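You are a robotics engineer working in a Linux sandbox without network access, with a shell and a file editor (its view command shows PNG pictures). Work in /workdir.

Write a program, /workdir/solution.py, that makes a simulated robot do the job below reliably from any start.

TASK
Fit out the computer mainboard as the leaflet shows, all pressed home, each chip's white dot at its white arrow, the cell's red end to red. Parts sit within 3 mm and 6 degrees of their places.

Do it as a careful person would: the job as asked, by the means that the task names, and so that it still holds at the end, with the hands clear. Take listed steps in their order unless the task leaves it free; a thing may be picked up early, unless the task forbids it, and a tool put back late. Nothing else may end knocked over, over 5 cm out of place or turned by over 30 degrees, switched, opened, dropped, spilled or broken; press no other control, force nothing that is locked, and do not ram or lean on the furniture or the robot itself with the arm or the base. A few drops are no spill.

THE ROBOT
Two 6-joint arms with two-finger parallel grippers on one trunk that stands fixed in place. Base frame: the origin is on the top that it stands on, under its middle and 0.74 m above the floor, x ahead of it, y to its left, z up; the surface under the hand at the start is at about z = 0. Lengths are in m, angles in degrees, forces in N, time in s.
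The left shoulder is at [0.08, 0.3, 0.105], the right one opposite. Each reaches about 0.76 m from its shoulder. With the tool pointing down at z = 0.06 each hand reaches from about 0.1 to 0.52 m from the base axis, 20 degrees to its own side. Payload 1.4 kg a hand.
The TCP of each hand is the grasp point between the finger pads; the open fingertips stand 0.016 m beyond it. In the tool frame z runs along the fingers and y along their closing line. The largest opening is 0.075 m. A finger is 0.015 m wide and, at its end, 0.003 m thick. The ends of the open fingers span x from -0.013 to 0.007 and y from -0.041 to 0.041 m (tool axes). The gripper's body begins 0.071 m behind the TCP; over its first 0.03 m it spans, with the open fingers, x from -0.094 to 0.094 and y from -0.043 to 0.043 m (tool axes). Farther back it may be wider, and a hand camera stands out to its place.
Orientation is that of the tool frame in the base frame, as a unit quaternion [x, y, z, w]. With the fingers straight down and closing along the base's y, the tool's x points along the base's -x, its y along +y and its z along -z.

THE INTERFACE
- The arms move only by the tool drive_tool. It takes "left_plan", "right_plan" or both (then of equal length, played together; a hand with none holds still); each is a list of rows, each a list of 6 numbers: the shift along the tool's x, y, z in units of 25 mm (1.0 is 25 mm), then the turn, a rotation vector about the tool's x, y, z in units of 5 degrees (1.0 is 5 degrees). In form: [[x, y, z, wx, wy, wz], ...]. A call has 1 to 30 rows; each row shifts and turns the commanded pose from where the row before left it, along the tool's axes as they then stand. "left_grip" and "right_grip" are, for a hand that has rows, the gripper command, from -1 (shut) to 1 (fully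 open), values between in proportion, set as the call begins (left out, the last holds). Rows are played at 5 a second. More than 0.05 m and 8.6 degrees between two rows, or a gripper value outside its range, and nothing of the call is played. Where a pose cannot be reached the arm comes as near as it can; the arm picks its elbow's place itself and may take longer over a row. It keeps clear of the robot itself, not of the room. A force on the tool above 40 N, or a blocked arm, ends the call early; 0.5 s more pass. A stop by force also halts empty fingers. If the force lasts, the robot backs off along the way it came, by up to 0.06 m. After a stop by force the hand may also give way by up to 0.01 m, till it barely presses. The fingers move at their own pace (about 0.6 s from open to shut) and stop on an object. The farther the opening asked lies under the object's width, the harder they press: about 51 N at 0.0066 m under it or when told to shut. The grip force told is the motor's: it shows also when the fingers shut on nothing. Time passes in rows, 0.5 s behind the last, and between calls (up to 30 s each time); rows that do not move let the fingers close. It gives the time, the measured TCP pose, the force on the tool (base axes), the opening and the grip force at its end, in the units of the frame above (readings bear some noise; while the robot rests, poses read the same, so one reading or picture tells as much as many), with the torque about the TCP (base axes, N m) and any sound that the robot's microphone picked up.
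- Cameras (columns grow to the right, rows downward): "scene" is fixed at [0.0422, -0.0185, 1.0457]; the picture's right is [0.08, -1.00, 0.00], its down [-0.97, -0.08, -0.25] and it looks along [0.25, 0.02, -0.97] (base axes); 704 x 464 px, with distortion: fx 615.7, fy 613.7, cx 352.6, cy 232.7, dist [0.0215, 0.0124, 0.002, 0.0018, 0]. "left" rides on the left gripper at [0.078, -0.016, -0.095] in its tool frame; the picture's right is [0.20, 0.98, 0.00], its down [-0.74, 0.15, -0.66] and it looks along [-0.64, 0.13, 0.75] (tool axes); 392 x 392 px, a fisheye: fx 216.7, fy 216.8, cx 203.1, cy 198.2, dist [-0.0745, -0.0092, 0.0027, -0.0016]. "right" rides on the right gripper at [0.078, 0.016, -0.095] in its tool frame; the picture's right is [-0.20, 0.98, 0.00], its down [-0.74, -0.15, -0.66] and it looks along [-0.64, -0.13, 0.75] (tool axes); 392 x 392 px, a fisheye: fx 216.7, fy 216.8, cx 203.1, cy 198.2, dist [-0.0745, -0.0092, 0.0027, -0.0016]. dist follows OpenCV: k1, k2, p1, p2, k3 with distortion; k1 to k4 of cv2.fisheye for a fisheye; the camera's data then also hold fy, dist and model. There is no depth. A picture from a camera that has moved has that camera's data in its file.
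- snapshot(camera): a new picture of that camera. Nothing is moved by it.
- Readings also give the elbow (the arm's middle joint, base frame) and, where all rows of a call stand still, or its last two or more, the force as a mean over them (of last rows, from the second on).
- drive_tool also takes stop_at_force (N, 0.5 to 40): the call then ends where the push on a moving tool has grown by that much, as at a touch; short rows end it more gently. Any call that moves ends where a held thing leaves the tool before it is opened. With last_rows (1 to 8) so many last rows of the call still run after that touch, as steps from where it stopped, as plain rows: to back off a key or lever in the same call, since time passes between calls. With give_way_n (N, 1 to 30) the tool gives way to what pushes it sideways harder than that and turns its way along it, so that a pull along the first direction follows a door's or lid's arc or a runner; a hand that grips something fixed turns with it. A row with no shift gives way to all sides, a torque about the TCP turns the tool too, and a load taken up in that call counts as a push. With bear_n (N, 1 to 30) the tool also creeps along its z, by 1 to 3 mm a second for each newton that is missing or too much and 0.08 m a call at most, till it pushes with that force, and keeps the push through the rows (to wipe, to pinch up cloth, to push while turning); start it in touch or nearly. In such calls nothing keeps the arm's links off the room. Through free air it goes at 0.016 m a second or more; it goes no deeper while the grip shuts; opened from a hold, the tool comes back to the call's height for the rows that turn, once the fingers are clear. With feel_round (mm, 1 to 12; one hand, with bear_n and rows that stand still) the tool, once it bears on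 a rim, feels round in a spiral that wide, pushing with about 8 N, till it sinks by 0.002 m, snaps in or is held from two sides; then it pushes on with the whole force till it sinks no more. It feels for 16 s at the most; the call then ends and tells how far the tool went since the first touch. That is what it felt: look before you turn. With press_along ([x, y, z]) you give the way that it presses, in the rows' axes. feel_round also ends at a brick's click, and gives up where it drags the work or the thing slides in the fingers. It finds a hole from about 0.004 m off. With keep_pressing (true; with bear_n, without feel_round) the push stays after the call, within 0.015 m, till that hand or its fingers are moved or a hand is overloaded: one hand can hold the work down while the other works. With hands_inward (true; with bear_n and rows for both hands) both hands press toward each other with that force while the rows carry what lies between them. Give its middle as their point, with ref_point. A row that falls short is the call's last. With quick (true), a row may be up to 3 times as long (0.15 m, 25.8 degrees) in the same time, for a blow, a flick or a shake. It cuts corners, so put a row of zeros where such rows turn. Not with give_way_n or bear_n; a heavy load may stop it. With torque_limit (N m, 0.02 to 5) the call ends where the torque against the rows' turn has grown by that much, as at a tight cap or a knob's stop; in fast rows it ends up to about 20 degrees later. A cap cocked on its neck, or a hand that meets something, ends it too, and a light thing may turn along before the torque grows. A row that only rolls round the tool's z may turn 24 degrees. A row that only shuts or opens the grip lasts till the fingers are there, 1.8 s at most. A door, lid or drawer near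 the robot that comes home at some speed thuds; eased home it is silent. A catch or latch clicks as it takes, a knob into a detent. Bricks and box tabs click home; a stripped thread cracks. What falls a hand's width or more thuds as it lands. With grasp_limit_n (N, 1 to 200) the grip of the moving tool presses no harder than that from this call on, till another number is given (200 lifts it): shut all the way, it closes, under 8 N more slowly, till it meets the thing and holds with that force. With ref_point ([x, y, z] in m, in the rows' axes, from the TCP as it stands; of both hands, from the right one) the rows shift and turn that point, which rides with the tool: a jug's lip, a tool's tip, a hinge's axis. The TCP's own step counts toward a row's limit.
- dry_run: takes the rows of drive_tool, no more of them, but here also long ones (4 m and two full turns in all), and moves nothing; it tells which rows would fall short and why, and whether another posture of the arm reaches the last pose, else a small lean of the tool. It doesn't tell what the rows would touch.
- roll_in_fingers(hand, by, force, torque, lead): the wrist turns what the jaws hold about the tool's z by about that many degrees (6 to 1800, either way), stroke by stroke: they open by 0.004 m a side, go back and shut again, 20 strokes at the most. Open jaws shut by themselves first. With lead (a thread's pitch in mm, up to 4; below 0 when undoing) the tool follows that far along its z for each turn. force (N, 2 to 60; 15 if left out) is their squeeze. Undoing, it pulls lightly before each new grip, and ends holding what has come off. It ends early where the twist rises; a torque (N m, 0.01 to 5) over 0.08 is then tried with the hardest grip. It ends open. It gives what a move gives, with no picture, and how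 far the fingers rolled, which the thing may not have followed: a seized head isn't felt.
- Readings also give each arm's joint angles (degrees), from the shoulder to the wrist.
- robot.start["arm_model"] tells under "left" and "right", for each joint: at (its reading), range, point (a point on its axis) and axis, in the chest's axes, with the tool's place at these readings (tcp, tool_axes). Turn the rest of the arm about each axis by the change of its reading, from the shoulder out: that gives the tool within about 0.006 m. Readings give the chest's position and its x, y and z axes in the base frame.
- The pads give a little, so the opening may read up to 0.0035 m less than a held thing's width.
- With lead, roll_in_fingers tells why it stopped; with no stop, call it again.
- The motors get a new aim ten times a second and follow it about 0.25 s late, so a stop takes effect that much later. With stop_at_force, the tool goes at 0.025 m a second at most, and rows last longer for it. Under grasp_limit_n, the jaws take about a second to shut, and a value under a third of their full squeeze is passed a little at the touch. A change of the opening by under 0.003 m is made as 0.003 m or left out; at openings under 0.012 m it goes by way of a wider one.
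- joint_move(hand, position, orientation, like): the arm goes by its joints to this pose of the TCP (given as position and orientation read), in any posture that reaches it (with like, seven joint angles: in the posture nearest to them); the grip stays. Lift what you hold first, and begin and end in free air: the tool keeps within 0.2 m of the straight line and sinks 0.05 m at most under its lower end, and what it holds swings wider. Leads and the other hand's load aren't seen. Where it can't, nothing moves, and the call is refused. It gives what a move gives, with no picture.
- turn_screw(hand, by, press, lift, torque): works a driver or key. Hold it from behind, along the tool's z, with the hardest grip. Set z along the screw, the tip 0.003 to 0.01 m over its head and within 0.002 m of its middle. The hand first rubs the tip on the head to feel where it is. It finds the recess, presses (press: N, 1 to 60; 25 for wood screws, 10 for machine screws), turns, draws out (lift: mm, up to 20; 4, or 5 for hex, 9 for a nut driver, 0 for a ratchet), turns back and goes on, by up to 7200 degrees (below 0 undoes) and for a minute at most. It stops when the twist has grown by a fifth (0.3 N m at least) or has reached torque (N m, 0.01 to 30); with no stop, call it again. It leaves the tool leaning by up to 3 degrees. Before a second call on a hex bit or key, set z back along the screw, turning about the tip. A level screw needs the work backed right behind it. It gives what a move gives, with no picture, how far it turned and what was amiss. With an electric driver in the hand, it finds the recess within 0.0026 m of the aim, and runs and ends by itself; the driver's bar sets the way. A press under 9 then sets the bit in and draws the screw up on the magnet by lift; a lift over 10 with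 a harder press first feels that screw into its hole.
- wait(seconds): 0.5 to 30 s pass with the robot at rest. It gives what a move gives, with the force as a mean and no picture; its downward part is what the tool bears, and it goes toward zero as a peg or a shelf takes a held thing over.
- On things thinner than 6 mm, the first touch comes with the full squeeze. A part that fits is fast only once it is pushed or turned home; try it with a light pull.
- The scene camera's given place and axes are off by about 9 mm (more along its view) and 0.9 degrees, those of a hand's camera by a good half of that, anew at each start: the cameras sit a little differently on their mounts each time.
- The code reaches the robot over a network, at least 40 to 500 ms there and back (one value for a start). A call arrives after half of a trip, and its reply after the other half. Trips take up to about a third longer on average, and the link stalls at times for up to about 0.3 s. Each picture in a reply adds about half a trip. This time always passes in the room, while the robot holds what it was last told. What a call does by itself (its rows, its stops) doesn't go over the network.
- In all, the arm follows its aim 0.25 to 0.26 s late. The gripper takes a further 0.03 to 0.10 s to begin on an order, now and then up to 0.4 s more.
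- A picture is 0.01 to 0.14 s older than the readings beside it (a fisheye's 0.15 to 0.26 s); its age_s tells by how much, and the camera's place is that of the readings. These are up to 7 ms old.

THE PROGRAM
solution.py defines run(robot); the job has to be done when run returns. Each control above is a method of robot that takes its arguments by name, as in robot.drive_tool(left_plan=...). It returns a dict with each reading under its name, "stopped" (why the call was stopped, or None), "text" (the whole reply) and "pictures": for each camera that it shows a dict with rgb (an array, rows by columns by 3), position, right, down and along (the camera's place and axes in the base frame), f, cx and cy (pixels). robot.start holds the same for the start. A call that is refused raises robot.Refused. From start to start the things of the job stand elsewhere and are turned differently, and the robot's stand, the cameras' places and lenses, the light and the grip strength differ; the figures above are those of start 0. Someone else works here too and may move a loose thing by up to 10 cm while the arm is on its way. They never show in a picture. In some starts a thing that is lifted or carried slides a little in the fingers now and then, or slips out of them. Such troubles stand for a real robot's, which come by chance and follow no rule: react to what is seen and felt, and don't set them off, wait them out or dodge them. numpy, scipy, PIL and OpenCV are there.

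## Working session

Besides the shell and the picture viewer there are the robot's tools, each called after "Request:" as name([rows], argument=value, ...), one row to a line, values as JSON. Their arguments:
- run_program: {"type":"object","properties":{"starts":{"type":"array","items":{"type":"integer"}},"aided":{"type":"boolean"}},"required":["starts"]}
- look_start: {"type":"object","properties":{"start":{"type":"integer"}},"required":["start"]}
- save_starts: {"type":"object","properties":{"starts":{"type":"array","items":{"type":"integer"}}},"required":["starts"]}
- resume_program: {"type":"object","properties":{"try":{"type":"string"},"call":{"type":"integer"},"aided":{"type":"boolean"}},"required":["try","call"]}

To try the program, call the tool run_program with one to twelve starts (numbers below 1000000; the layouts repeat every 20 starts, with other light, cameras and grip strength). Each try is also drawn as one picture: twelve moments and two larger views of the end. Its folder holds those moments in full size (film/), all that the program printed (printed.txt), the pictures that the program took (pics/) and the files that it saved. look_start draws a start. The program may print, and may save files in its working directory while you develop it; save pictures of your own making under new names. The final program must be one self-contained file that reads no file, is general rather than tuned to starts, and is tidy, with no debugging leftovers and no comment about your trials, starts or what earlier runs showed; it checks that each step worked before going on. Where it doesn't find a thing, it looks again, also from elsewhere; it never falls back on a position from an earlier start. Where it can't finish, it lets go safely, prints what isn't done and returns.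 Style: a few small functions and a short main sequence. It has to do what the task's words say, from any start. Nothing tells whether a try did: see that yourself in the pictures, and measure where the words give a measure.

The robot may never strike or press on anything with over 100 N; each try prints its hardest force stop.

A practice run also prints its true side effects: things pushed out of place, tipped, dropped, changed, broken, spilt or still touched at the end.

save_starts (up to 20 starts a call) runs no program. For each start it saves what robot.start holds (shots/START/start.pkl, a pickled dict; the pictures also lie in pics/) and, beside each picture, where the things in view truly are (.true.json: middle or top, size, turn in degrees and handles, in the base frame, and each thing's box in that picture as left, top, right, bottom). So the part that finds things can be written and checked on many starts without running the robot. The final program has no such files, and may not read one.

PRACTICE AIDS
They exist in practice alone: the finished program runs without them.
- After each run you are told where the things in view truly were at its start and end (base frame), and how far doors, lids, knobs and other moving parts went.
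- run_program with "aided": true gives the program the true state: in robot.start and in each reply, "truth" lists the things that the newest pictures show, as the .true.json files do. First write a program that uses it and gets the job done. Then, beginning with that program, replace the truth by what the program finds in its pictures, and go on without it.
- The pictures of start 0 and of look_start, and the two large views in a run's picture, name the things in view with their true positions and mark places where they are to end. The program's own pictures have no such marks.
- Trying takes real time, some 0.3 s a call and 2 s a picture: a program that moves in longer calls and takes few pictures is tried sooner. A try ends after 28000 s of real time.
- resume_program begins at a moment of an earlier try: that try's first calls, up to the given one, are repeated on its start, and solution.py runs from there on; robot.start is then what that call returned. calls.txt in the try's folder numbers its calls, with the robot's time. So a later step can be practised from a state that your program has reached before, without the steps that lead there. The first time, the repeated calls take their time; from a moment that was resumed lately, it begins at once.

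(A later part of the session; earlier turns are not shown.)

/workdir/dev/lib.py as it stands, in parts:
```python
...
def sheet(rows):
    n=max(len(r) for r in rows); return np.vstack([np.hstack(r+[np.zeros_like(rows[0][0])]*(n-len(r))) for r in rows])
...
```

View /workdir/runs/025_start321/film.png

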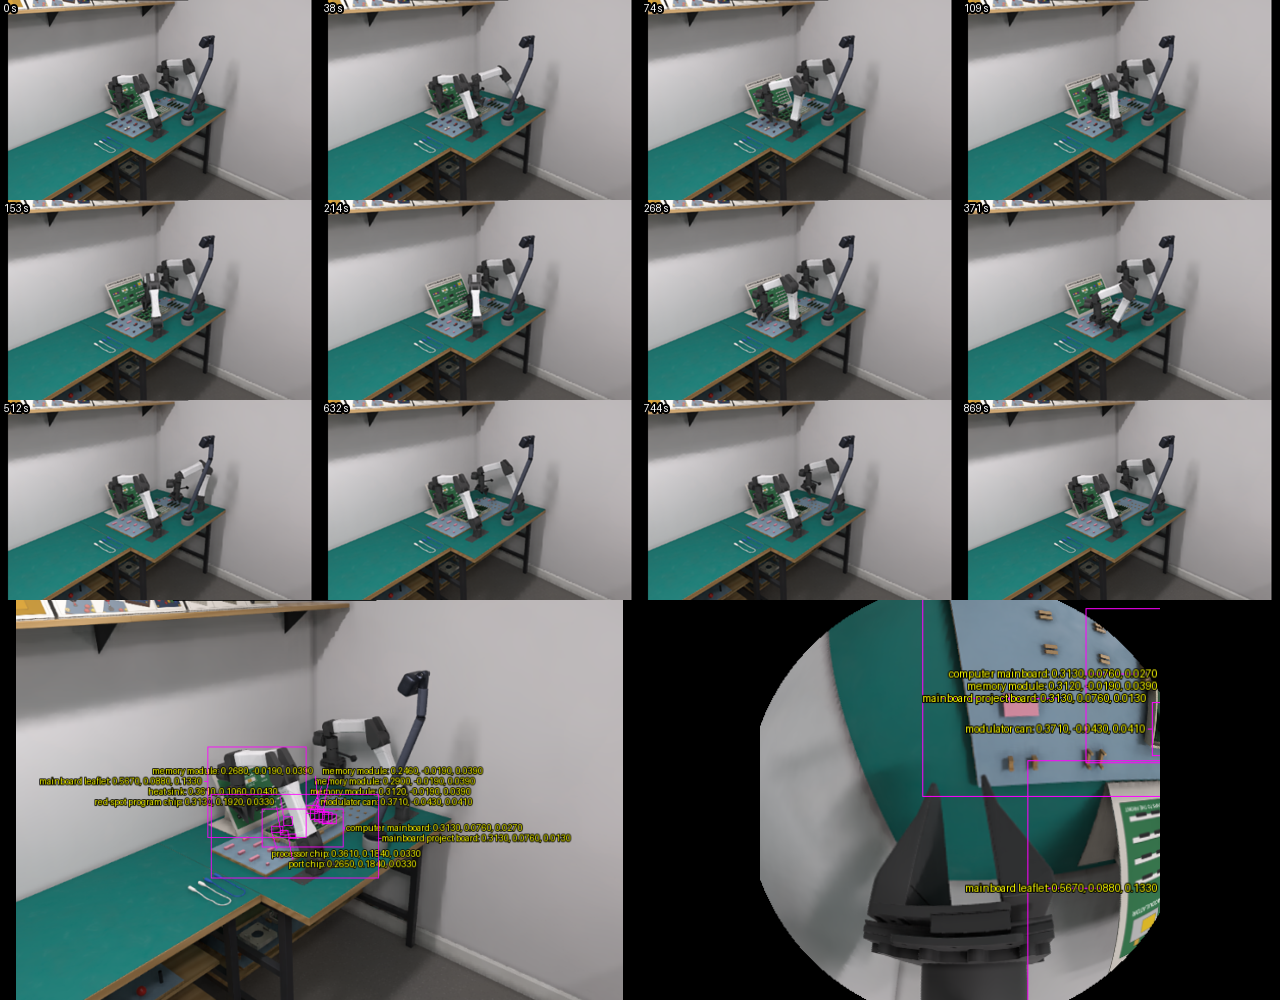

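```bash
cd /workdir && ls runs/025_start321 runs/025_start321/film | head -40; ls runs/025_start321/pics | tail -12; cat runs/025_start319/printed.txt; tail -5 runs/025_start321/calls.txt | cut -c1-200
```

```text
runs/025_start321:
calls.txt
film
film.png
pics
printed.txt
solution.py

runs/025_start321/film:
00_0s.png
01_38s.png
02_74s.png
03_109s.png
04_153s.png
05_214s.png
06_268s.png
07_371s.png
08_512s.png
09_632s.png
10_744s.png
11_869s.png
667_right.json
667_right.png
669_right.json
669_right.png
671_right.json
671_right.png
673_right.json
673_right.png
692_right.json
692_right.png
695_right.json
695_right.png
modulator: it is not to be seen where a hand can take it
All parts are fitted.
648 858.4 s drive_tool
649 861.3 s drive_tool
650 862.7 s drive_tool
651 864.1 s drive_tool
652 868.5 s drive_tool
```

```bash
cd /workdir && python - <<'E'
import cv2,glob,numpy as np
fs=sorted(glob.glob('runs/025_start321/pics/*_right.png'))[-8:]
ims=[cv2.resize(cv2.imread(f),None,fx=1.25,fy=1.25,interpolation=cv2.INTER_CUBIC) for f in fs]
for im,f in zip(ims,fs): cv2.putText(im,f.split('/')[-1],(5,20),0,0.6,(0,255,255),2)
cv2.imwrite('tmp/sheet.png',np.vstack([np.hstack(ims[:4]),np.hstack(ims[4:])]))
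E
```

```text
(no output)
```

View /workdir/tmp/sheet.png

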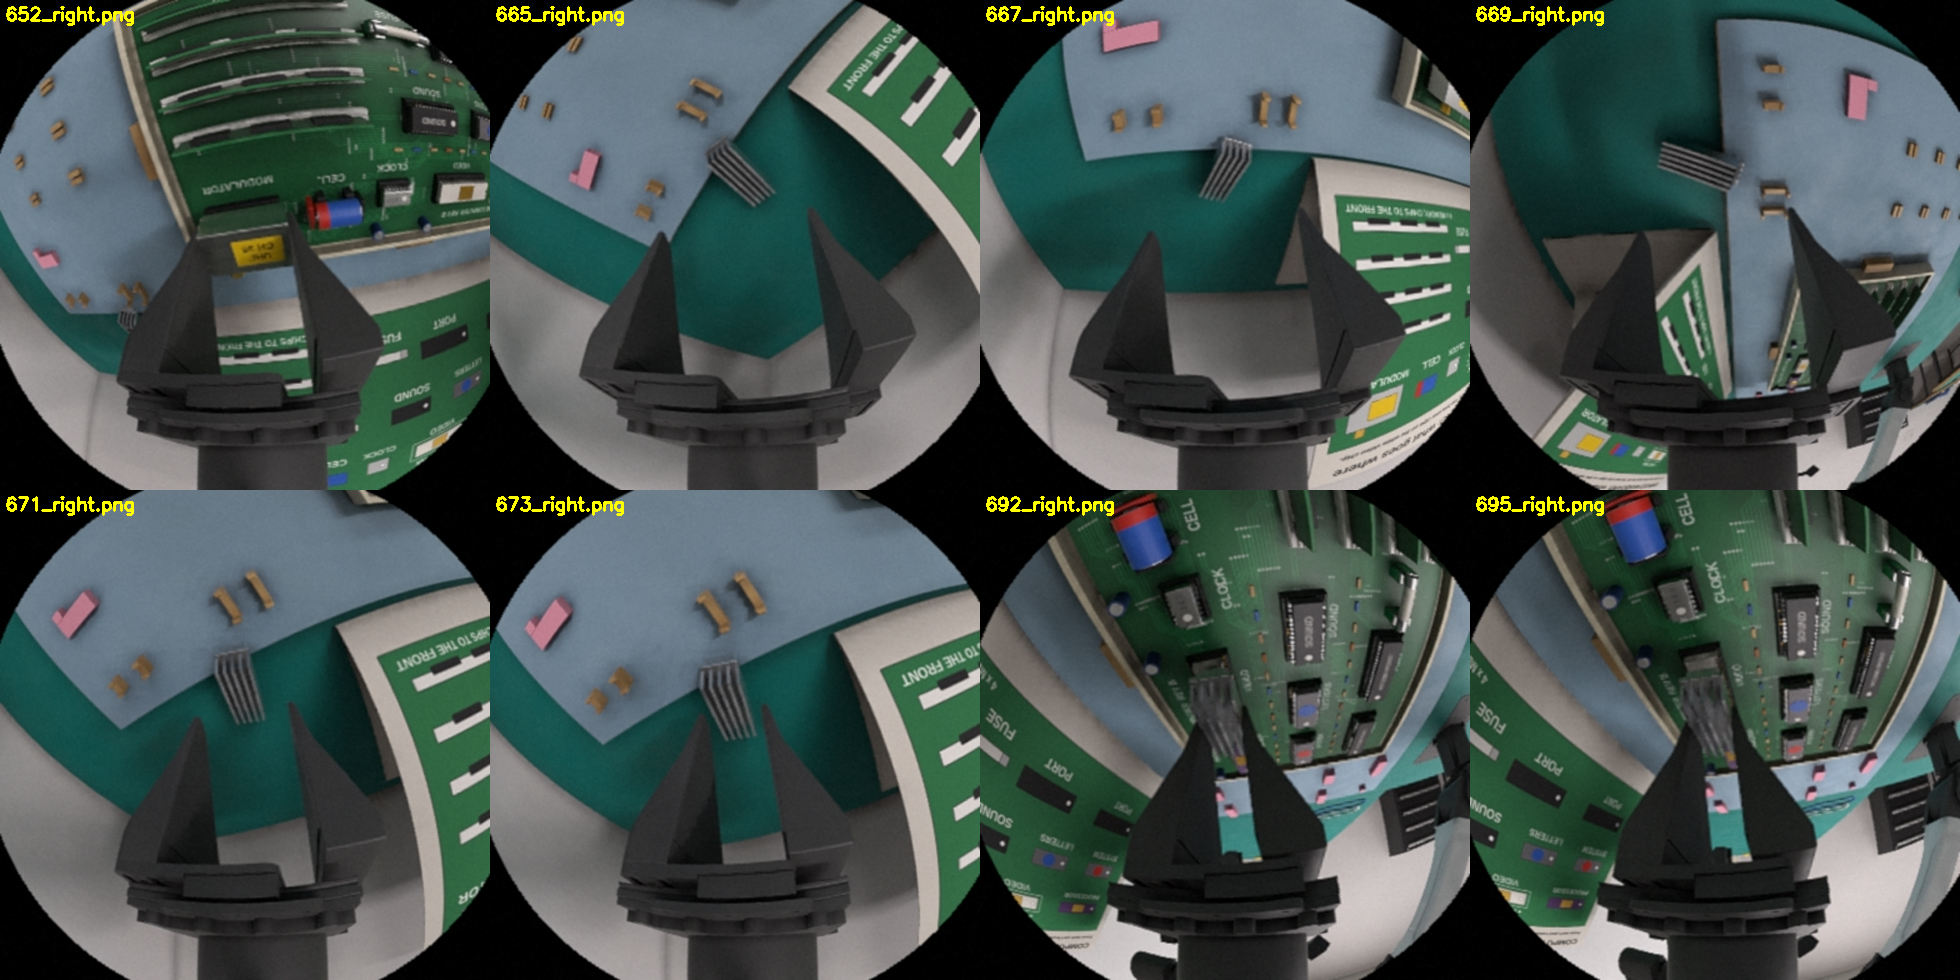

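```bash
cd /workdir && ls runs/025_start319/pics/*.png | wc -l && python - <<'E'
import cv2,glob,numpy as np
fs=sorted(glob.glob('runs/025_start319/pics/*.png'),key=lambda f:int(f.split('/')[-1].split('_')[0]))
print([f.split('/')[-1][:-4] for f in fs[-75:]])
fs=fs[-72:]
ims=[cv2.resize(cv2.imread(f),(200,200),interpolation=cv2.INTER_AREA) for f in fs]
for im,f in zip(ims,fs): cv2.putText(im,f.split('/')[-1][:-4],(5,15),0,0.45,(0,255,255),1)
cv2.imwrite('tmp/sheet.png',np.vstack([np.hstack(ims[i:i+9]) for i in range(0,72,9)]))
E
```

```text
184
['669_right', '672_right', '674_right', '676_right', '679_left', '681_left', '683_left', '686_right', '689_right', '691_right', '693_right', '696_left', '698_left', '700_left', '702_left', '704_left', '706_left', '708_left', '710_left', '713_left', '715_left', '718_left', '720_left', '723_left', '725_left', '728_left', '731_left', '733_left', '736_left', '739_right', '741_right', '743_right', '746_right', '748_right', '750_right', '752_right', '754_right', '756_right', '767_right', '771_right', '787_right', '789_right', '792_right', '800_right', '802_right', '806_right', '819_right', '821_right', '825_right', '840_right', '842_right', '846_right', '855_right', '857_right', '861_right', '872_right', '874_right', '876_right', '911_right', '913_right', '915_right', '917_right', '919_right', '921_right', '923_right', '928_right', '930_right', '939_right', '947_right', '949_right', '951_right', '953_right', '955_right', '966_right', '969_right']
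```

View /workdir/tmp/sheet.png

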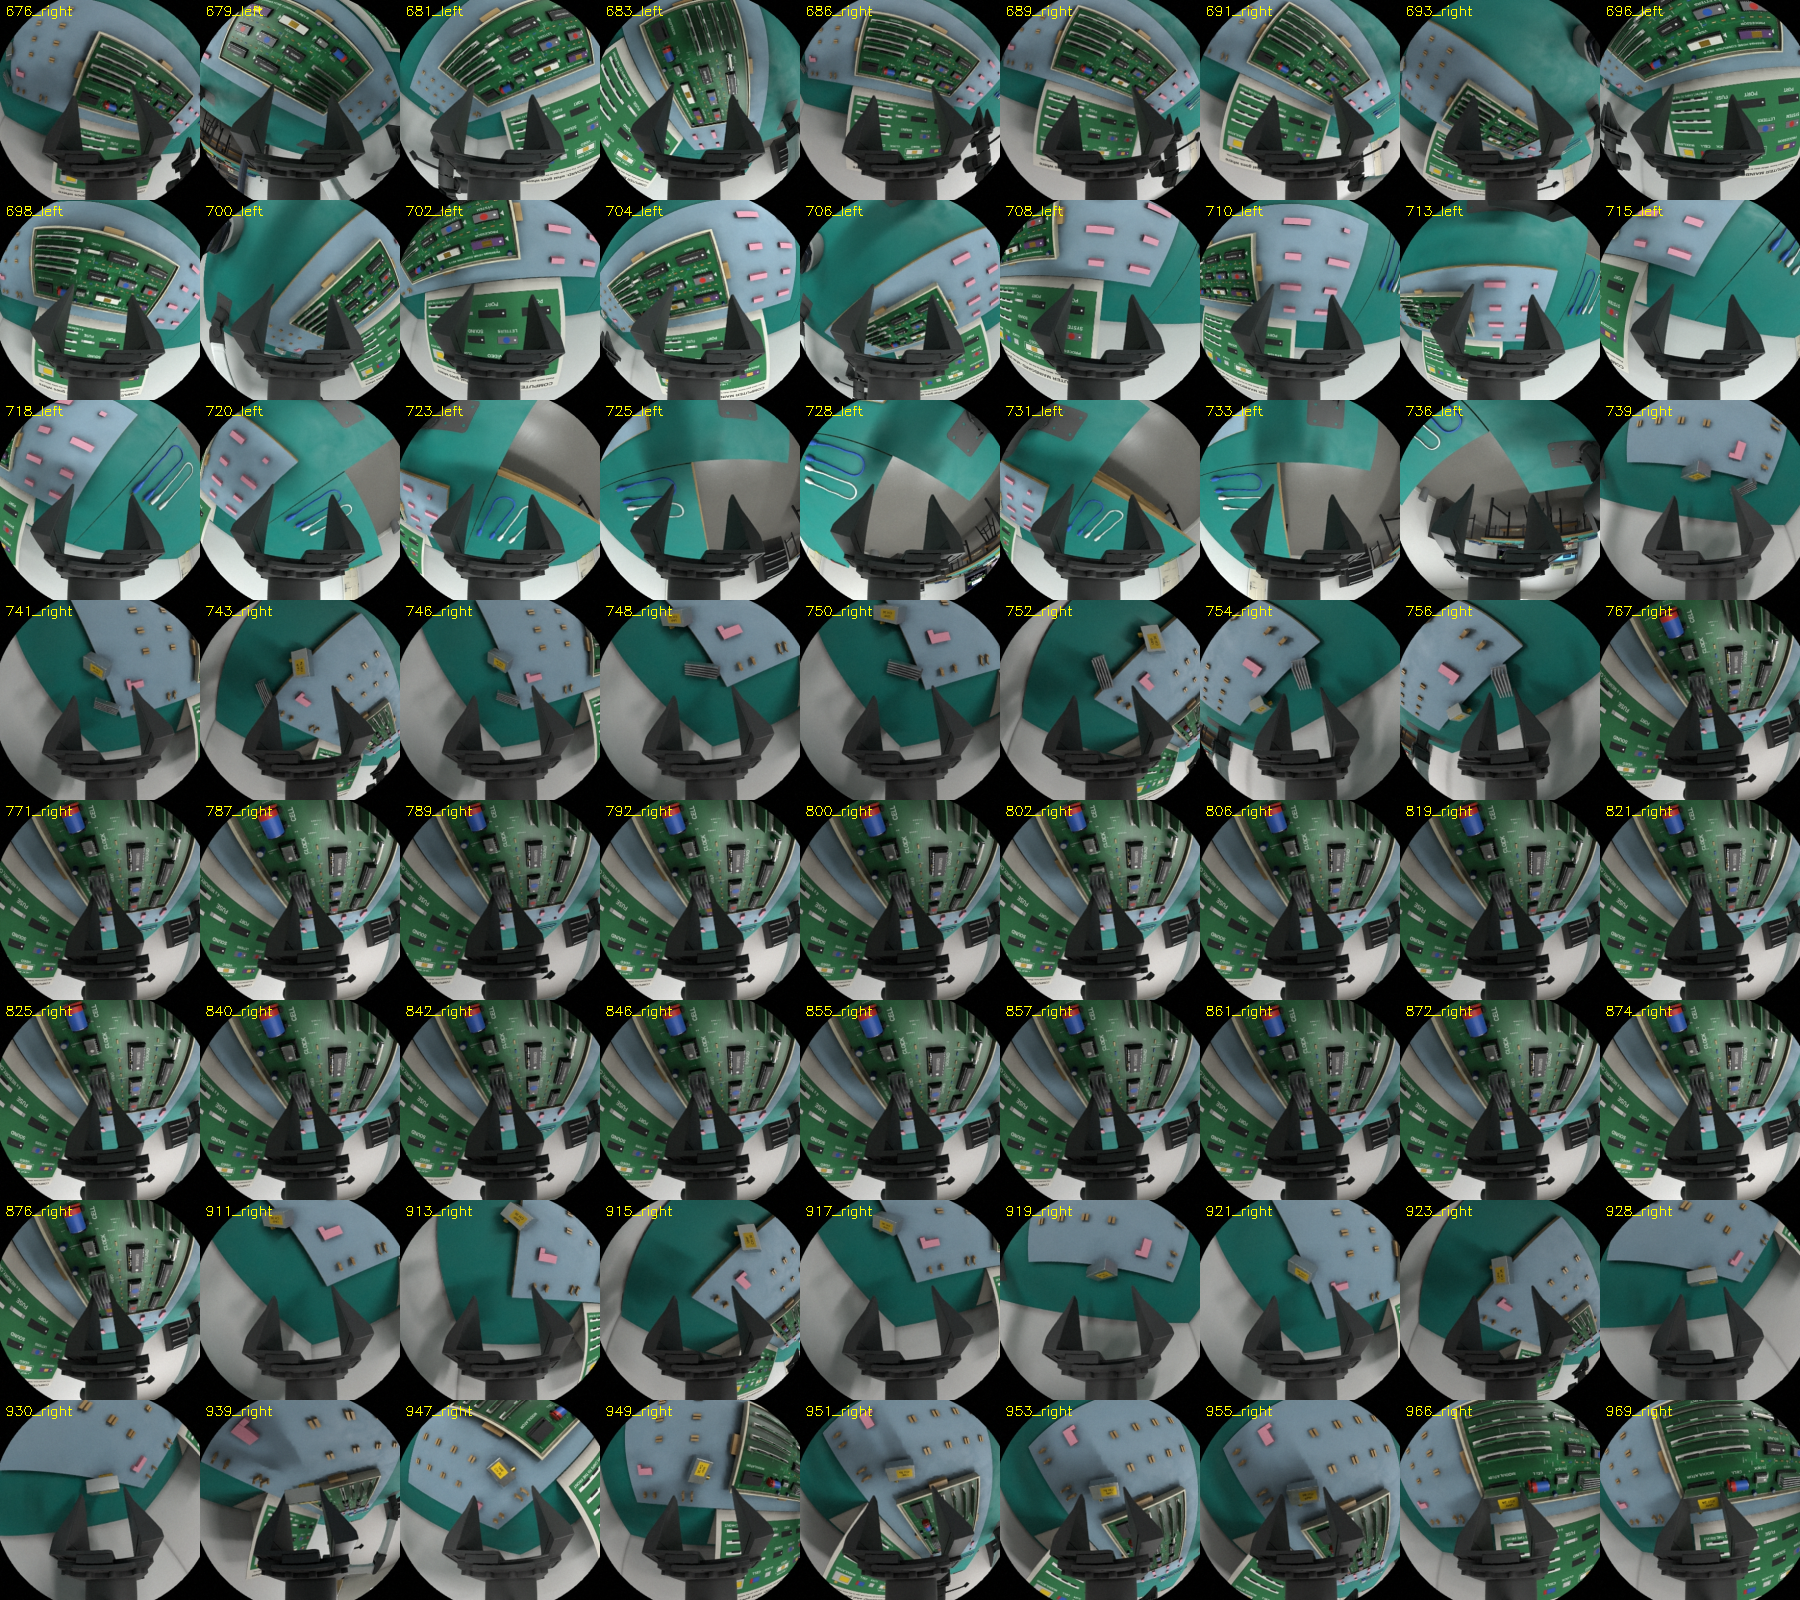

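```bash
cd /workdir && sh mk.sh dev/wrap.py && python -c "import solution" && cat src/e_plan.py
```

```text
# ---------------------------------------------------------------- parts, and how to take hold of them

# A pair of faces to pinch: their middle, the tool's yaw (0: closing along y), the width, and how far beyond
# that middle the fingertips go at best and at least.
Faces = namedtuple('Faces', 'middle yaw width deepest shallowest')
Grip = namedtuple('Grip', 'T width cost')  # the tool's pose in the part's axes
HALF_TURN, HOVER, GAPE, DICE = pose(rz=180), 35, 10, np.random.default_rng(0)
ON_REST, LOOSE = spread_of(1.2, 1.2, 0.1, 0.1, 0.1, 1.2), spread_of(2, 2, 1.5, 2.5, 2.5, 2.5)
# how the mat's rests and racks hold a part of each kind
RESTS = {'chip': [pose(x, y, 28.8) for x, y in ((30, 232.3), (-40, 320.3), (-110, 320.3), (-40, 232.3),
                                                (30, 320.3), (100, 232.3), (100, 320.3), (-110, 232.3))],
         'memory': [pose(-0.4 - 39.08 * i, -255.7, 14, ry=-8) @ pose(z=21) for i in range(4)],
         'fuse': [pose(118.3, -320.9, 27.3)], 'cell': [pose(114.7, -235.5, 26.9)]}


class Part(Thing):
    """A thing to be fitted at one of its homes, from where it is clear of its socket `rise` mm higher up."""

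    def __init__(self, name, kind, solids, homes, rise, faces, needs=None):
        super().__init__(solids)
        self.name, self.kind, self.homes, self.rise, self.faces, self.needs = name, kind, homes, rise, faces, needs
        self.looks, self.last, self.spread, self.views, self.done, self.setbacks = Looks(self, 400), None, None, [], False, 0
        self.shiny = solids[0].mirror and kind != 'sink'

    def lay(self, T, spread=None):
        """Note where it lies; a spread says that this is measured well enough for gripping."""
        if self.kind in ('cell', 'fuse') and abs(T[2, 1]) < 0.8:
            T = T @ pose(ry=np.degrees(np.arctan2(T[2, 0], T[2, 2])))
        self.T, self.last, self.spread = T, T, spread

    def seat(self):
        """Note that it has snapped in."""
        self.lay(min(self.homes, key=lambda home: abs(home - self.last).sum()), ON_REST)
        self.done = True

    def away(self, T):
        """How far its corners are, at most, from where they would be at the pose T."""
        return norm(carry(self.T, self.corners) - carry(T, self.corners), axis=1).max()

    @property
    def pivot(self):
        return pose(*carry(self.last, self.middle[None])[0])


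class Scene:
    """All that is known to be on the table."""

    def __init__(self):
        self.fixed = [Thing(shape, pose()) for shape in (board_shape(), bench_shape(), room_shape(), stand_shape(55))]
        self.arms, self.seated = [], 0  # seated: snaps heard, less pops
        self.parts = [Part(name, 'chip', chip_shape(length, width, *paint), [pose(x, y, 37)], 4.2,
                           [Faces((0, 0, -2), 90, 2 * width + 2.2, 1.9, -0.5), Faces((0, 0, -2), 0, 2 * length, 1.9, -0.5)])
                      for name, (x, y, length, width, *paint) in CHIPS.items()]
        self.parts += [Part(f'memory module {i + 1}', 'memory', memory_shape(), [pose(x, -95, 49)], 5.6,
                            [Faces((-1.25, 0, -7), 90, 3.8, 3, -1)]) for i, x in enumerate(MEMORY_SLOTS)]
        fuse, sink = pose(-50, -23, 37.8), pose(48, 30, 51)
        self.parts += [
            Part('fuse', 'fuse', fuse_shape(), [fuse, fuse @ HALF_TURN], 3.5, [Faces((0, 0, 0), 90, 5.4, 3, 1.2)]),
            Part('cell', 'cell', cell_shape(), [pose(52.1, -68.1, 38.2)], 9.2,
                 [Faces((0, 0, 0), 0, 24, -2.3, -4.5), Faces((0, 0, 0), 90, 14.6, 3, 1.4)]),
            Part('modulator', 'can', modulator_shape(), [pose(54.1, -119.25, 51.8)], 5,
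                 [Faces((-5, 0, -9.5), 0, 43.4, 3, -3), Faces((0, 6, -9.5), 90, 27.5, 3, -3)]),
            Part('heat sink', 'sink', sink_shape(), [sink, sink @ HALF_TURN], 4.5,
                 [Faces((0, 0, -7), 90, 19.2, 3, -2), Faces((0, 0, -14), 0, 57, 3, 0), Faces((0, 0, -4.5), 0, 51.8, 3, -3)],
                 needs=self.parts[1])]

    def known(self, but=None):
        return self.fixed + [part for part in self.parts if part.T is not None and part is not but]

    @property
    def shaken(self):
        """Whether a part that counts as fitted has been heard to pop out again."""
        return self.seated < sum(part.done for part in self.parts)

    def landmarks(self):
        return self.fixed + [part for part in self.parts if part.T is not None and part.spread is not None and not part.shiny]


def slant(T):
    """How far a tool's pose is from pointing straight down."""
    return np.degrees(np.arccos(np.clip(-T[2, 2], -1, 1)))


def grips_on(part, T):
    """The grips from above on a part at the pose T, each as a row from deep to shallow; setbacks shuffle their costs."""
    for (rank, faces), flip, lean in product(enumerate(part.faces), (0, 180), range(-176, 184, 4)):
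        G = pose(*faces.middle) @ upright(0, 0, 0, faces.yaw + flip, lean)
        if slant(T @ G) < 50:
            cost = 12 * rank + 0.5 * slant(T @ G) + DICE.normal() * 5 * max(part.setbacks - 1, 0)
            yield [Grip(G @ pose(z=depth - TIP), faces.width, cost + 3 * (faces.deepest - depth))
                   for depth in np.arange(faces.deepest, faces.shallowest - 0.1, -0.4)]


def reaches(arm, T, grip, pressing=False):
    """Whether the arm can hold a part at the pose T and above it, with some joint travel to spare."""
    joints = arm.joints_for(T @ grip.T, 3)
    if joints is None or joints[2] < arm.STRETCHED:
        return False
    if pressing and not arm.allows(joints + arm.push(joints, inv(grip.T)[:3, 3], 25), 0.5):
        return False
    return arm.joints_for(pose(z=20) @ T @ grip.T, 1.5) is not None


def has_room(arm, part, T, grip):
    """Whether the hand can come down on a part at the pose T and shut without meeting anything else."""
    things, H = arm.surroundings(part), T @ grip.T
    way = np.array([approach(H, by) for by in (0, 10, 22)])
    return (hand_room(arm, way[:1], grip.width, things, most=6.0)[0] > 0.8
            and hand_room(arm, way[:1], grip.width + 4, [part.at(T)], most=6.0)[0] > 0
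            and hand_room(arm, way, grip.width + GAPE, things, most=6.0).min() > 0.8)


def keeps_clear(arm, H):
    """Whether the arm keeps clear of the wall and the robot's body with the tool at the pose H and above it."""
    postures = (arm.joints_for(approach(H, by)) for by in (0, HOVER))
    return all(joints is None or arm.keeps_clear(joints) for joints in postures)


def approach(H, by):
    """The tool's pose H drawn back upward, in the plane of the finger pads."""
    up = H[2, :3] * [1, 0, 1]
    return H @ pose(*by * up / norm(up))


def deepest_grip(arm, part, row, places):
    """The deepest grip of a row for which there is room at all the places, or None."""
    grip = next((grip for grip in row if all(has_room(arm, part, T, grip) for T in places)), None)
    return grip if grip and all(keeps_clear(arm, T @ grip.T) for T in places) else None


def direct_plans(arms, part, T):
    """The ways to take a part from the pose T straight home, as arm, grip and home; the better ones first."""
    options = [(row[0].cost + slant(home @ row[0].T), row, home) for row in grips_on(part, T) for home in part.homes
               if slant(home @ row[0].T) < 41]
    for (cost, row, home), arm in product(sorted(options, key=lambda option: option[0]), arms):
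        if reaches(arm, home, row[0], True) and reaches(arm, T, row[0]):
            grip = deepest_grip(arm, part, row, (T, home))
            if grip:
                yield cost + grip.cost - row[0].cost, arm, grip, home


def topple(T):
    """0 for a part that is upright, 1 on its side, 2 upside down."""
    return int(T[2, 2] < 0.6) + int(T[2, 2] < -0.6)


def takings(arms, part, T):
    """The arms and rows of grips by which a part can be taken from the pose T."""
    for row, arm in product(sorted(grips_on(part, T), key=lambda row: row[0].cost), arms):
        if reaches(arm, T, row[0]) and has_room(arm, part, T, row[-1]):
            yield arm, row


def leads_on(arms, part, T):
    """Whether a part at the pose T can go straight home or, if it lies toppled, be turned up further."""
    if topple(T):
        return any(slant(part.homes[0] @ row[0].T) < 90 * topple(T) - 28 for _, row in takings(arms, part, T))
    return any(direct_plans(arms, part, T))


def free_spots(arm, part, face):
    """Poses, on the given face and with any yaw, in which the part can lie on bare mat or table; near ones first."""
    lying_so, n = face @ pose(*-part.middle), 2000
    corners = carry(lying_so, part.corners)
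    footprint = np.array(list(product(np.linspace(-1, 1, 9), np.linspace(-1, 1, 9), [0]))) * (abs(corners).max(0) + 11)
    spots = poses(np.c_[DICE.uniform((-215, -380), (125, 380), (n, 2)), np.zeros((n, 3)), DICE.uniform(-180, 180, n)])
    heights = skyline(arm.surroundings(part))(carry(spots, footprint))
    spots[:, 2, 3] = heights.max(1) - corners[:, 2].min()
    from_feet = np.min([norm(spots[:, :2, 3] - other.foot, axis=1) for other in arm.scene.arms], 0)
    spots = spots[(np.ptp(heights, axis=1) < 0.5) & (heights.max(1) < MAT_TOP + 1) & (from_feet > 225)]
    return spots[np.argsort(norm(spots[:, :2, 3] - part.last[:2, 3] / 2, axis=1) - 6 * spots[:, 2, 3])] @ lying_so


def tipped(part, spot, grip, by):
    """The part's pose over a spot, tipped about the closing line so that the tool leans less."""
    axis = pose(*part.middle - grip.T[:3, 3]) @ grip.T
    T = min((spot @ about(axis, [0, 0, 0, 0, way * by, 0]) for way in (-1, 1)), key=lambda T: slant(T @ grip.T))
    return pose(z=carry(spot, part.corners)[:, 2].min() - carry(T, part.corners)[:, 2].min()) @ T


def staging_plans(arms, part):
    """Ways to set a part down so that the job can go on from there: arm, grip and pose."""
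    rows, now = list(takings(arms, part, part.T)), topple(part.T)
    onward = [(face, by) for by in (0, 12, 24) for face in FACES if topple(face) < max(now, 1)]
    for (face, by), (arm, row) in product(onward + [(face, 0) for face in FACES if 0 < topple(face) == now], rows):
        if slant(tipped(part, face, row[0], by) @ row[0].T) < 42:
            spots = [(spot, tipped(part, spot, row[0], by)) for spot in free_spots(arm, part, face)[:80]]
            for spot, T in [(spot, T) for spot, T in spots if reaches(arm, T, row[0])][:12]:
                grip = deepest_grip(arm, part, row, (part.T, T))
                if grip and leads_on(arms, part, spot):
                    yield arm, grip, T


def plan(arms, part):
    """The arm, the grip, and the pose to bring the part to (its home, or else a spot on the way there), or None."""
    direct = [way for _, way in zip(range(4), direct_plans(arms, part, part.T))]
    return min(direct, key=lambda way: way[0])[1:] if direct else next(staging_plans(arms, part), None)
```

Request:
run_program(starts=[319], aided=true)

```text
start 319: the program ran to its end; ended at 1327 s after 872 calls; force stops 0; side effects: none; picture: runs/026_start319/film.png
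truly, at the start (base frame, m): processor chip middle [0.393, 0.258, 0.024], turned -90.0 degrees; video chip middle [0.323, 0.346, 0.024], turned -90.0 degrees; clock crystal middle [0.253, 0.346, 0.024], turned -90.0 degrees; red-spot program chip middle [0.323, 0.258, 0.024], turned -90.0 degrees; blue-spot program chip middle [0.393, 0.346, 0.024], turned -90.0 degrees; sound chip middle [0.463, 0.258, 0.024], turned -90.0 degrees; port chip middle [0.463, 0.346, 0.024], turned -90.0 degrees; port chip middle [0.253, 0.258, 0.024], turned 90.0 degrees; clock cell middle [0.477, -0.209, 0.027], turned -90.0 degrees; ceramic fuse middle [0.482, -0.294, 0.026], turned -90.0 degrees; modulator can middle [0.364, -0.347, 0.021], turned -129.0 degrees; memory module middle [0.243, -0.229, 0.024], turned -90.0 degrees; memory module middle [0.282, -0.229, 0.024], turned -90.0 degrees; memory module middle [0.321, -0.229, 0.024], turned -90.0 degrees; memory module middle [0.36, -0.229, 0.024], turned -90.0 degrees; heat sink middle [0.458, -0.364, 0.016], turned 57.0 degrees
truly, at the end (base frame, m): processor chip middle [0.411, 0.134, 0.033], turned -90.0 degrees; clock crystal middle [0.411, -0.004, 0.033], turned -90.0 degrees; red-spot program chip middle [0.363, 0.142, 0.033], turned -90.0 degrees; blue-spot program chip middle [0.363, 0.082, 0.033], turned -90.0 degrees; sound chip middle [0.363, 0.022, 0.033], turned -90.0 degrees; port chip middle [0.315, 0.056, 0.033], turned -90.0 degrees; port chip middle [0.315, 0.134, 0.033], turned -90.0 degrees; clock cell middle [0.415, -0.042, 0.039], turned -90.0 degrees; ceramic fuse middle [0.313, 0.003, 0.038], turned -90.0 degrees; modulator can middle [0.421, -0.093, 0.041], turned -89.0 degrees; memory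 module middle [0.34, -0.069, 0.039], turned -90.0 degrees; memory module middle [0.362, -0.069, 0.039], turned -90.0 degrees; memory module middle [0.296, -0.069, 0.039], turned -90.0 degrees; memory module middle [0.318, -0.069, 0.039], turned -90.0 degrees; heat sink middle [0.411, 0.056, 0.043], turned -90.0 degrees; computer mainboard middle [0.363, 0.026, 0.027], turned -90.0 degrees
clock crystal top press 161
modulator: it is not to be seen where a hand can take it [686]
All parts are fitted.
calls 872 looks 156 time 1327 cpu 153 dry 62
```

```bash
cd /workdir && cp tmp/solution_025.py solution.py && grep -n "modulator" runs/026_start319/trace.txt | head -8 | cut -c1-220; awk '/modulator/{f=1} f' runs/026_start319/trace.txt | cut -c1-210 | head -70
```

```text
57:[46 64s]   lying modulator (97.3 -390.6 17.3 yaw 139 tilt 162) q 0.22 cpu 1.9
397:[567 758s] ===== modulator
405:[573 770s]   lying modulator (97.1 -393.1 15.2 yaw 132 tilt 152) q 0.24 cpu 1.0
418:[575 777s]   lying modulator (-7.7 -389.7 25.1 yaw -132 tilt 90) q 0.30 cpu 0.4
425:[581 790s]   lying modulator (-14.2 -381.6 25.7 yaw -107 tilt 101) q -0.06 cpu 1.1
436:[581 790s]   lying modulator (98.3 -393.2 14.1 yaw -38 tilt 56) q 0.28 cpu 0.4
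444:[587 807s]   lying modulator (96.0 -393.5 15.0 yaw 131 tilt 151) q 0.23 cpu 1.0
457:[589 814s]   lying modulator (0.2 -359.7 72.7 yaw -111 tilt 124) q 0.37 cpu 0.4
[46 64s]   lying modulator (97.3 -390.6 17.3 yaw 139 tilt 162) q 0.22 cpu 1.9
[46 64s]   lying heat sink (8.6 -366.5 23.8 yaw -129 tilt 66) q 0.25 cpu 1.1
[46 64s] ===== processor
[46 64s] PLAN processor left from (30.0 232.3 28.8 yaw -0 tilt 0) to (48.0 108.0 37.0 yaw -0 tilt 0) w 16 slant 0/0 yaw 90 tip -3.9 cpu 0.1
[46 64s]   travel bare z 103 103 76 lift 0 cpu 0.1
[48 75s]   look 13 l [ 27. 233.  77.] corr [-0.3  0.6 -0.2 -0.  -0.   0.1] fit 0.81  cpu 0.1
[48 75s]   recheck [ 0.09 -0.04 -0.   -0.   -0.   -0.26] ['0.99/127', '0.99/127'] q [0.53]
[50 76s]   look 14 l [ 28. 233.  58.] corr [ 0.2 -1.  -0.3  0.1  0.1 -0.1] fit 0.79  cpu 0.1
[50 76s]   recheck [ 0.04  0.15 -0.   -0.01  0.    0.13] ['0.97/119', '0.97/119'] q [0.33]
[51 78s]   settle n=1 [-0.49  0.38 -0.91  0.16  0.17 -0.05]
[58 87s]   settle n=7 [ 0.18  0.65 -0.42  0.24 -0.08  0.08]
[60 90s]  picked o 14.9
[60 90s]   travel load z 72 84 84 lift 0 cpu 0.0
[63 93s]   look 15 l [ 46. 110.  66.] corr [-0.7 -0.3  0.1  0.   0.  -0.1] fit 0.75  cpu 0.1
[63 93s]   in hand [-0.3   0.12 -0.17 -0.    0.2  -0.04] ['0.90/100', '0.90/100', '0.90/101'] o 14.9
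[64 95s]   settle n=1 [-0.19 -0.62 -0.96 -0.16 -0.27  0.11]
[65 95s]   look 16 l [ 48. 108.  56.] corr [-0.1  0.   0.1  0.   0.1 -0. ] fit 0.74  cpu 0.1
[65 95s]   in hand [-0.01  0.01 -0.01 -0.    0.05 -0.  ] ['0.76/98', '0.74/96', '0.76/99'] o 14.9
[66 97s]   settle n=1 [ 0.24 -0.47 -1.04  0.23  0.39 -0.07]
[67 98s]   set_on True n=2 [ 0.42 -0.29  2.26  0.22  0.39 -0.15]
[68 100s]    press [-0.26  0.6   0.45  0.3   0.14 -0.19] F [-0.4  0.2  9. ] o 14.9
[69 103s]    press [-0.72  1.06 -1.31  0.47  0.46 -0.06] F [-0.9  0.2 17.2] o 14.9
[70 105s]    TEXT heard: snap
[70 105s]    press [-2.99  2.28 -4.4   0.79  1.11 -0.26] F [-1.   0.7 23. ] o 14.9
[71 107s]    press [-0.5  -0.22  0.81 -0.11  0.07 -0.43] F [ 3.5 -1.6  2. ] o 14.9
[73 110s] ===== video chip
[77 110s] PLAN video chip left from (-40.0 320.3 28.8 yaw -0 tilt 0) to (48.0 30.0 37.0 yaw -0 tilt 0) w 16 slant 0/0 yaw -90 tip -3.9 cpu 0.1
[77 110s]   travel bare z 77 89 76 lift 2 cpu 0.5
[80 119s]   look 17 l [-40. 320.  77.] corr [ 0.8 -0.1  0.1 -0.   0.   0. ] fit 0.82  cpu 0.1
[80 119s]   dot video chip 5.4
[80 119s]   recheck [-0.08  0.34 -0.01  0.    0.   -0.08] ['0.88/103', '0.88/103'] q [0.55]
[82 121s]   look 18 l [-40. 320.  57.] corr [ 0.  -0.1 -0.1 -0.1  0.  -0. ] fit 0.84  cpu 0.1
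[82 121s]   dot video chip 7.0
[82 121s]   recheck [-0.01  0.05 -0.    0.    0.   -0.01] ['0.93/107', '0.93/107'] q [0.5]
[83 122s]   settle n=1 [ 0.08  0.07  1.32 -0.21 -0.21  0.09]
[85 125s]   settle n=2 [0.42 0.66 0.29 0.04 0.19 0.01]
[87 128s]  picked o 14.9
[87 128s]   travel load z 74 84 84 lift 0 cpu 0.1
[90 133s]   look 19 l [49. 32. 67.] corr [-0.5  0.2 -0.3  0.3  0.2  0.1] fit 0.79  cpu 0.1
[90 133s]   in hand [-0.05  0.24 -0.04  0.    0.1   0.1 ] ['1.00/102', '1.00/102', '1.00/102'] o 14.9
[91 134s]   settle n=1 [-0.52  0.84 -0.15  0.39  0.24  0.07]
[92 134s]   look 20 l [47. 32. 57.] corr [ 0.   0.1 -0.5  0.  -0.1 -0. ] fit 0.81  cpu 0.1
[92 134s]   in hand [-0.04  0.04 -0.    0.01 -0.23  0.1 ] ['0.98/102', '0.98/101', '0.95/104'] o 14.9
[98 142s]   settle n=6 [-0.33  0.17 -1.03  0.09  0.06  0.1 ]
[99 143s]   set_on True n=7 [-0.4   0.31  2.17  0.09  0.06  0.09]
[100 146s]    press [-0.7  -0.56 -0.37 -0.4   0.07 -0.14] F [-3.   2.5  6.7] o 14.9
[101 148s]    press [-0.86 -1.09 -2.15 -0.39  0.23 -0.08] F [ 1.9 -1.3 17.1] o 14.9
[102 150s]    TEXT heard: snap
[102 150s]    press [-1.19 -1.15 -4.54 -0.39  0.39 -0.23] F [-1.   1.2 21.9] o 14.9
[103 153s]    press [-0.21  0.01 -0.18 -0.24 -0.1  -0.15] F [ 0.7 -1.   2.2] o 14.9
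[105 155s] ===== clock crystal
[113 155s] PLAN clock crystal left from (-110.0 320.3 28.8 yaw -0 tilt 0) to (48.0 -30.0 37.0 yaw -0 tilt 0) w 12 slant 4/4 yaw -90 tip -3.9 cpu 0.3
[113 155s]   travel bare z 78 144 77 lift 0 cpu 0.1
[115 160s]   look 21 l [-111.  322.   79.] corr [ 0.7  0.3  0.3 -0.2 -0.1 -0.2] fit 0.76  cpu 0.1
[115 160s]   recheck [ 0.11  0.42 -0.   -0.    0.    0.07] ['0.92/23', '1.00/24'] q [0.37]
[117 162s]   look 22 l [-111.  322.   59.] corr [-0.2  0.2 -0.2 -0.1  0.1  0.1] fit 0.75  cpu 0.1
[117 162s]   recheck [ 0.08  0.01  0.   -0.    0.   -0.05] ['0.84/21', '0.93/23'] q [0.33]
[118 163s]   settle n=1 [-0.84  0.12 -0.38  0.01  0.16  0.34]
[119 165s]   settle n=1 [ 0.25 -0.15 -0.24  0.01  0.31  0.01]
[121 168s]  picked o 10.9
[121 168s]   travel load z 73 129 84 lift 0 cpu 0.1
[124 174s]   look 23 l [ 49. -27.  60.] corr [-0.3  0.1 -0.5  0.2  0.1  0.1] fit 0.78  cpu 0.1
[124 174s]   in hand [ 0.08  0.23 -0.02  0.01  0.05  0.03] ['0.80/17', '0.80/17', '1.00/16'] o 10.9
[126 176s]   settle n=2 [-0.31 -0.07  0.54 -0.13 -0.3  -0.12]
[127 176s]   look 24 l [ 47. -29.  57.] corr [-0.1  0.1  0.4  0.1 -0.1  0. ] fit 0.79  cpu 0.1
[127 176s]   in hand [0.03 0.08 0.   0.   0.05 0.01] ['0.87/18', '0.87/18', '1.00/16'] o 10.9
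[139 191s]   settle n=12 [-1.72  0.63  0.27  0.31  0.29 -0.06]
[152 207s]   settle n=12 [-1.01  0.56  0.93  0.22  0.05 -0.05]
[153 208s]   set_on True n=26 [-0.62 -0.51  2.38 -0.19 -0.02 -0.04]
[154 211s]    press [-1.   -1.18  0.23 -0.1   0.38 -0.1 ] F [ 2.  -1.5  8.5] o 10.9
```

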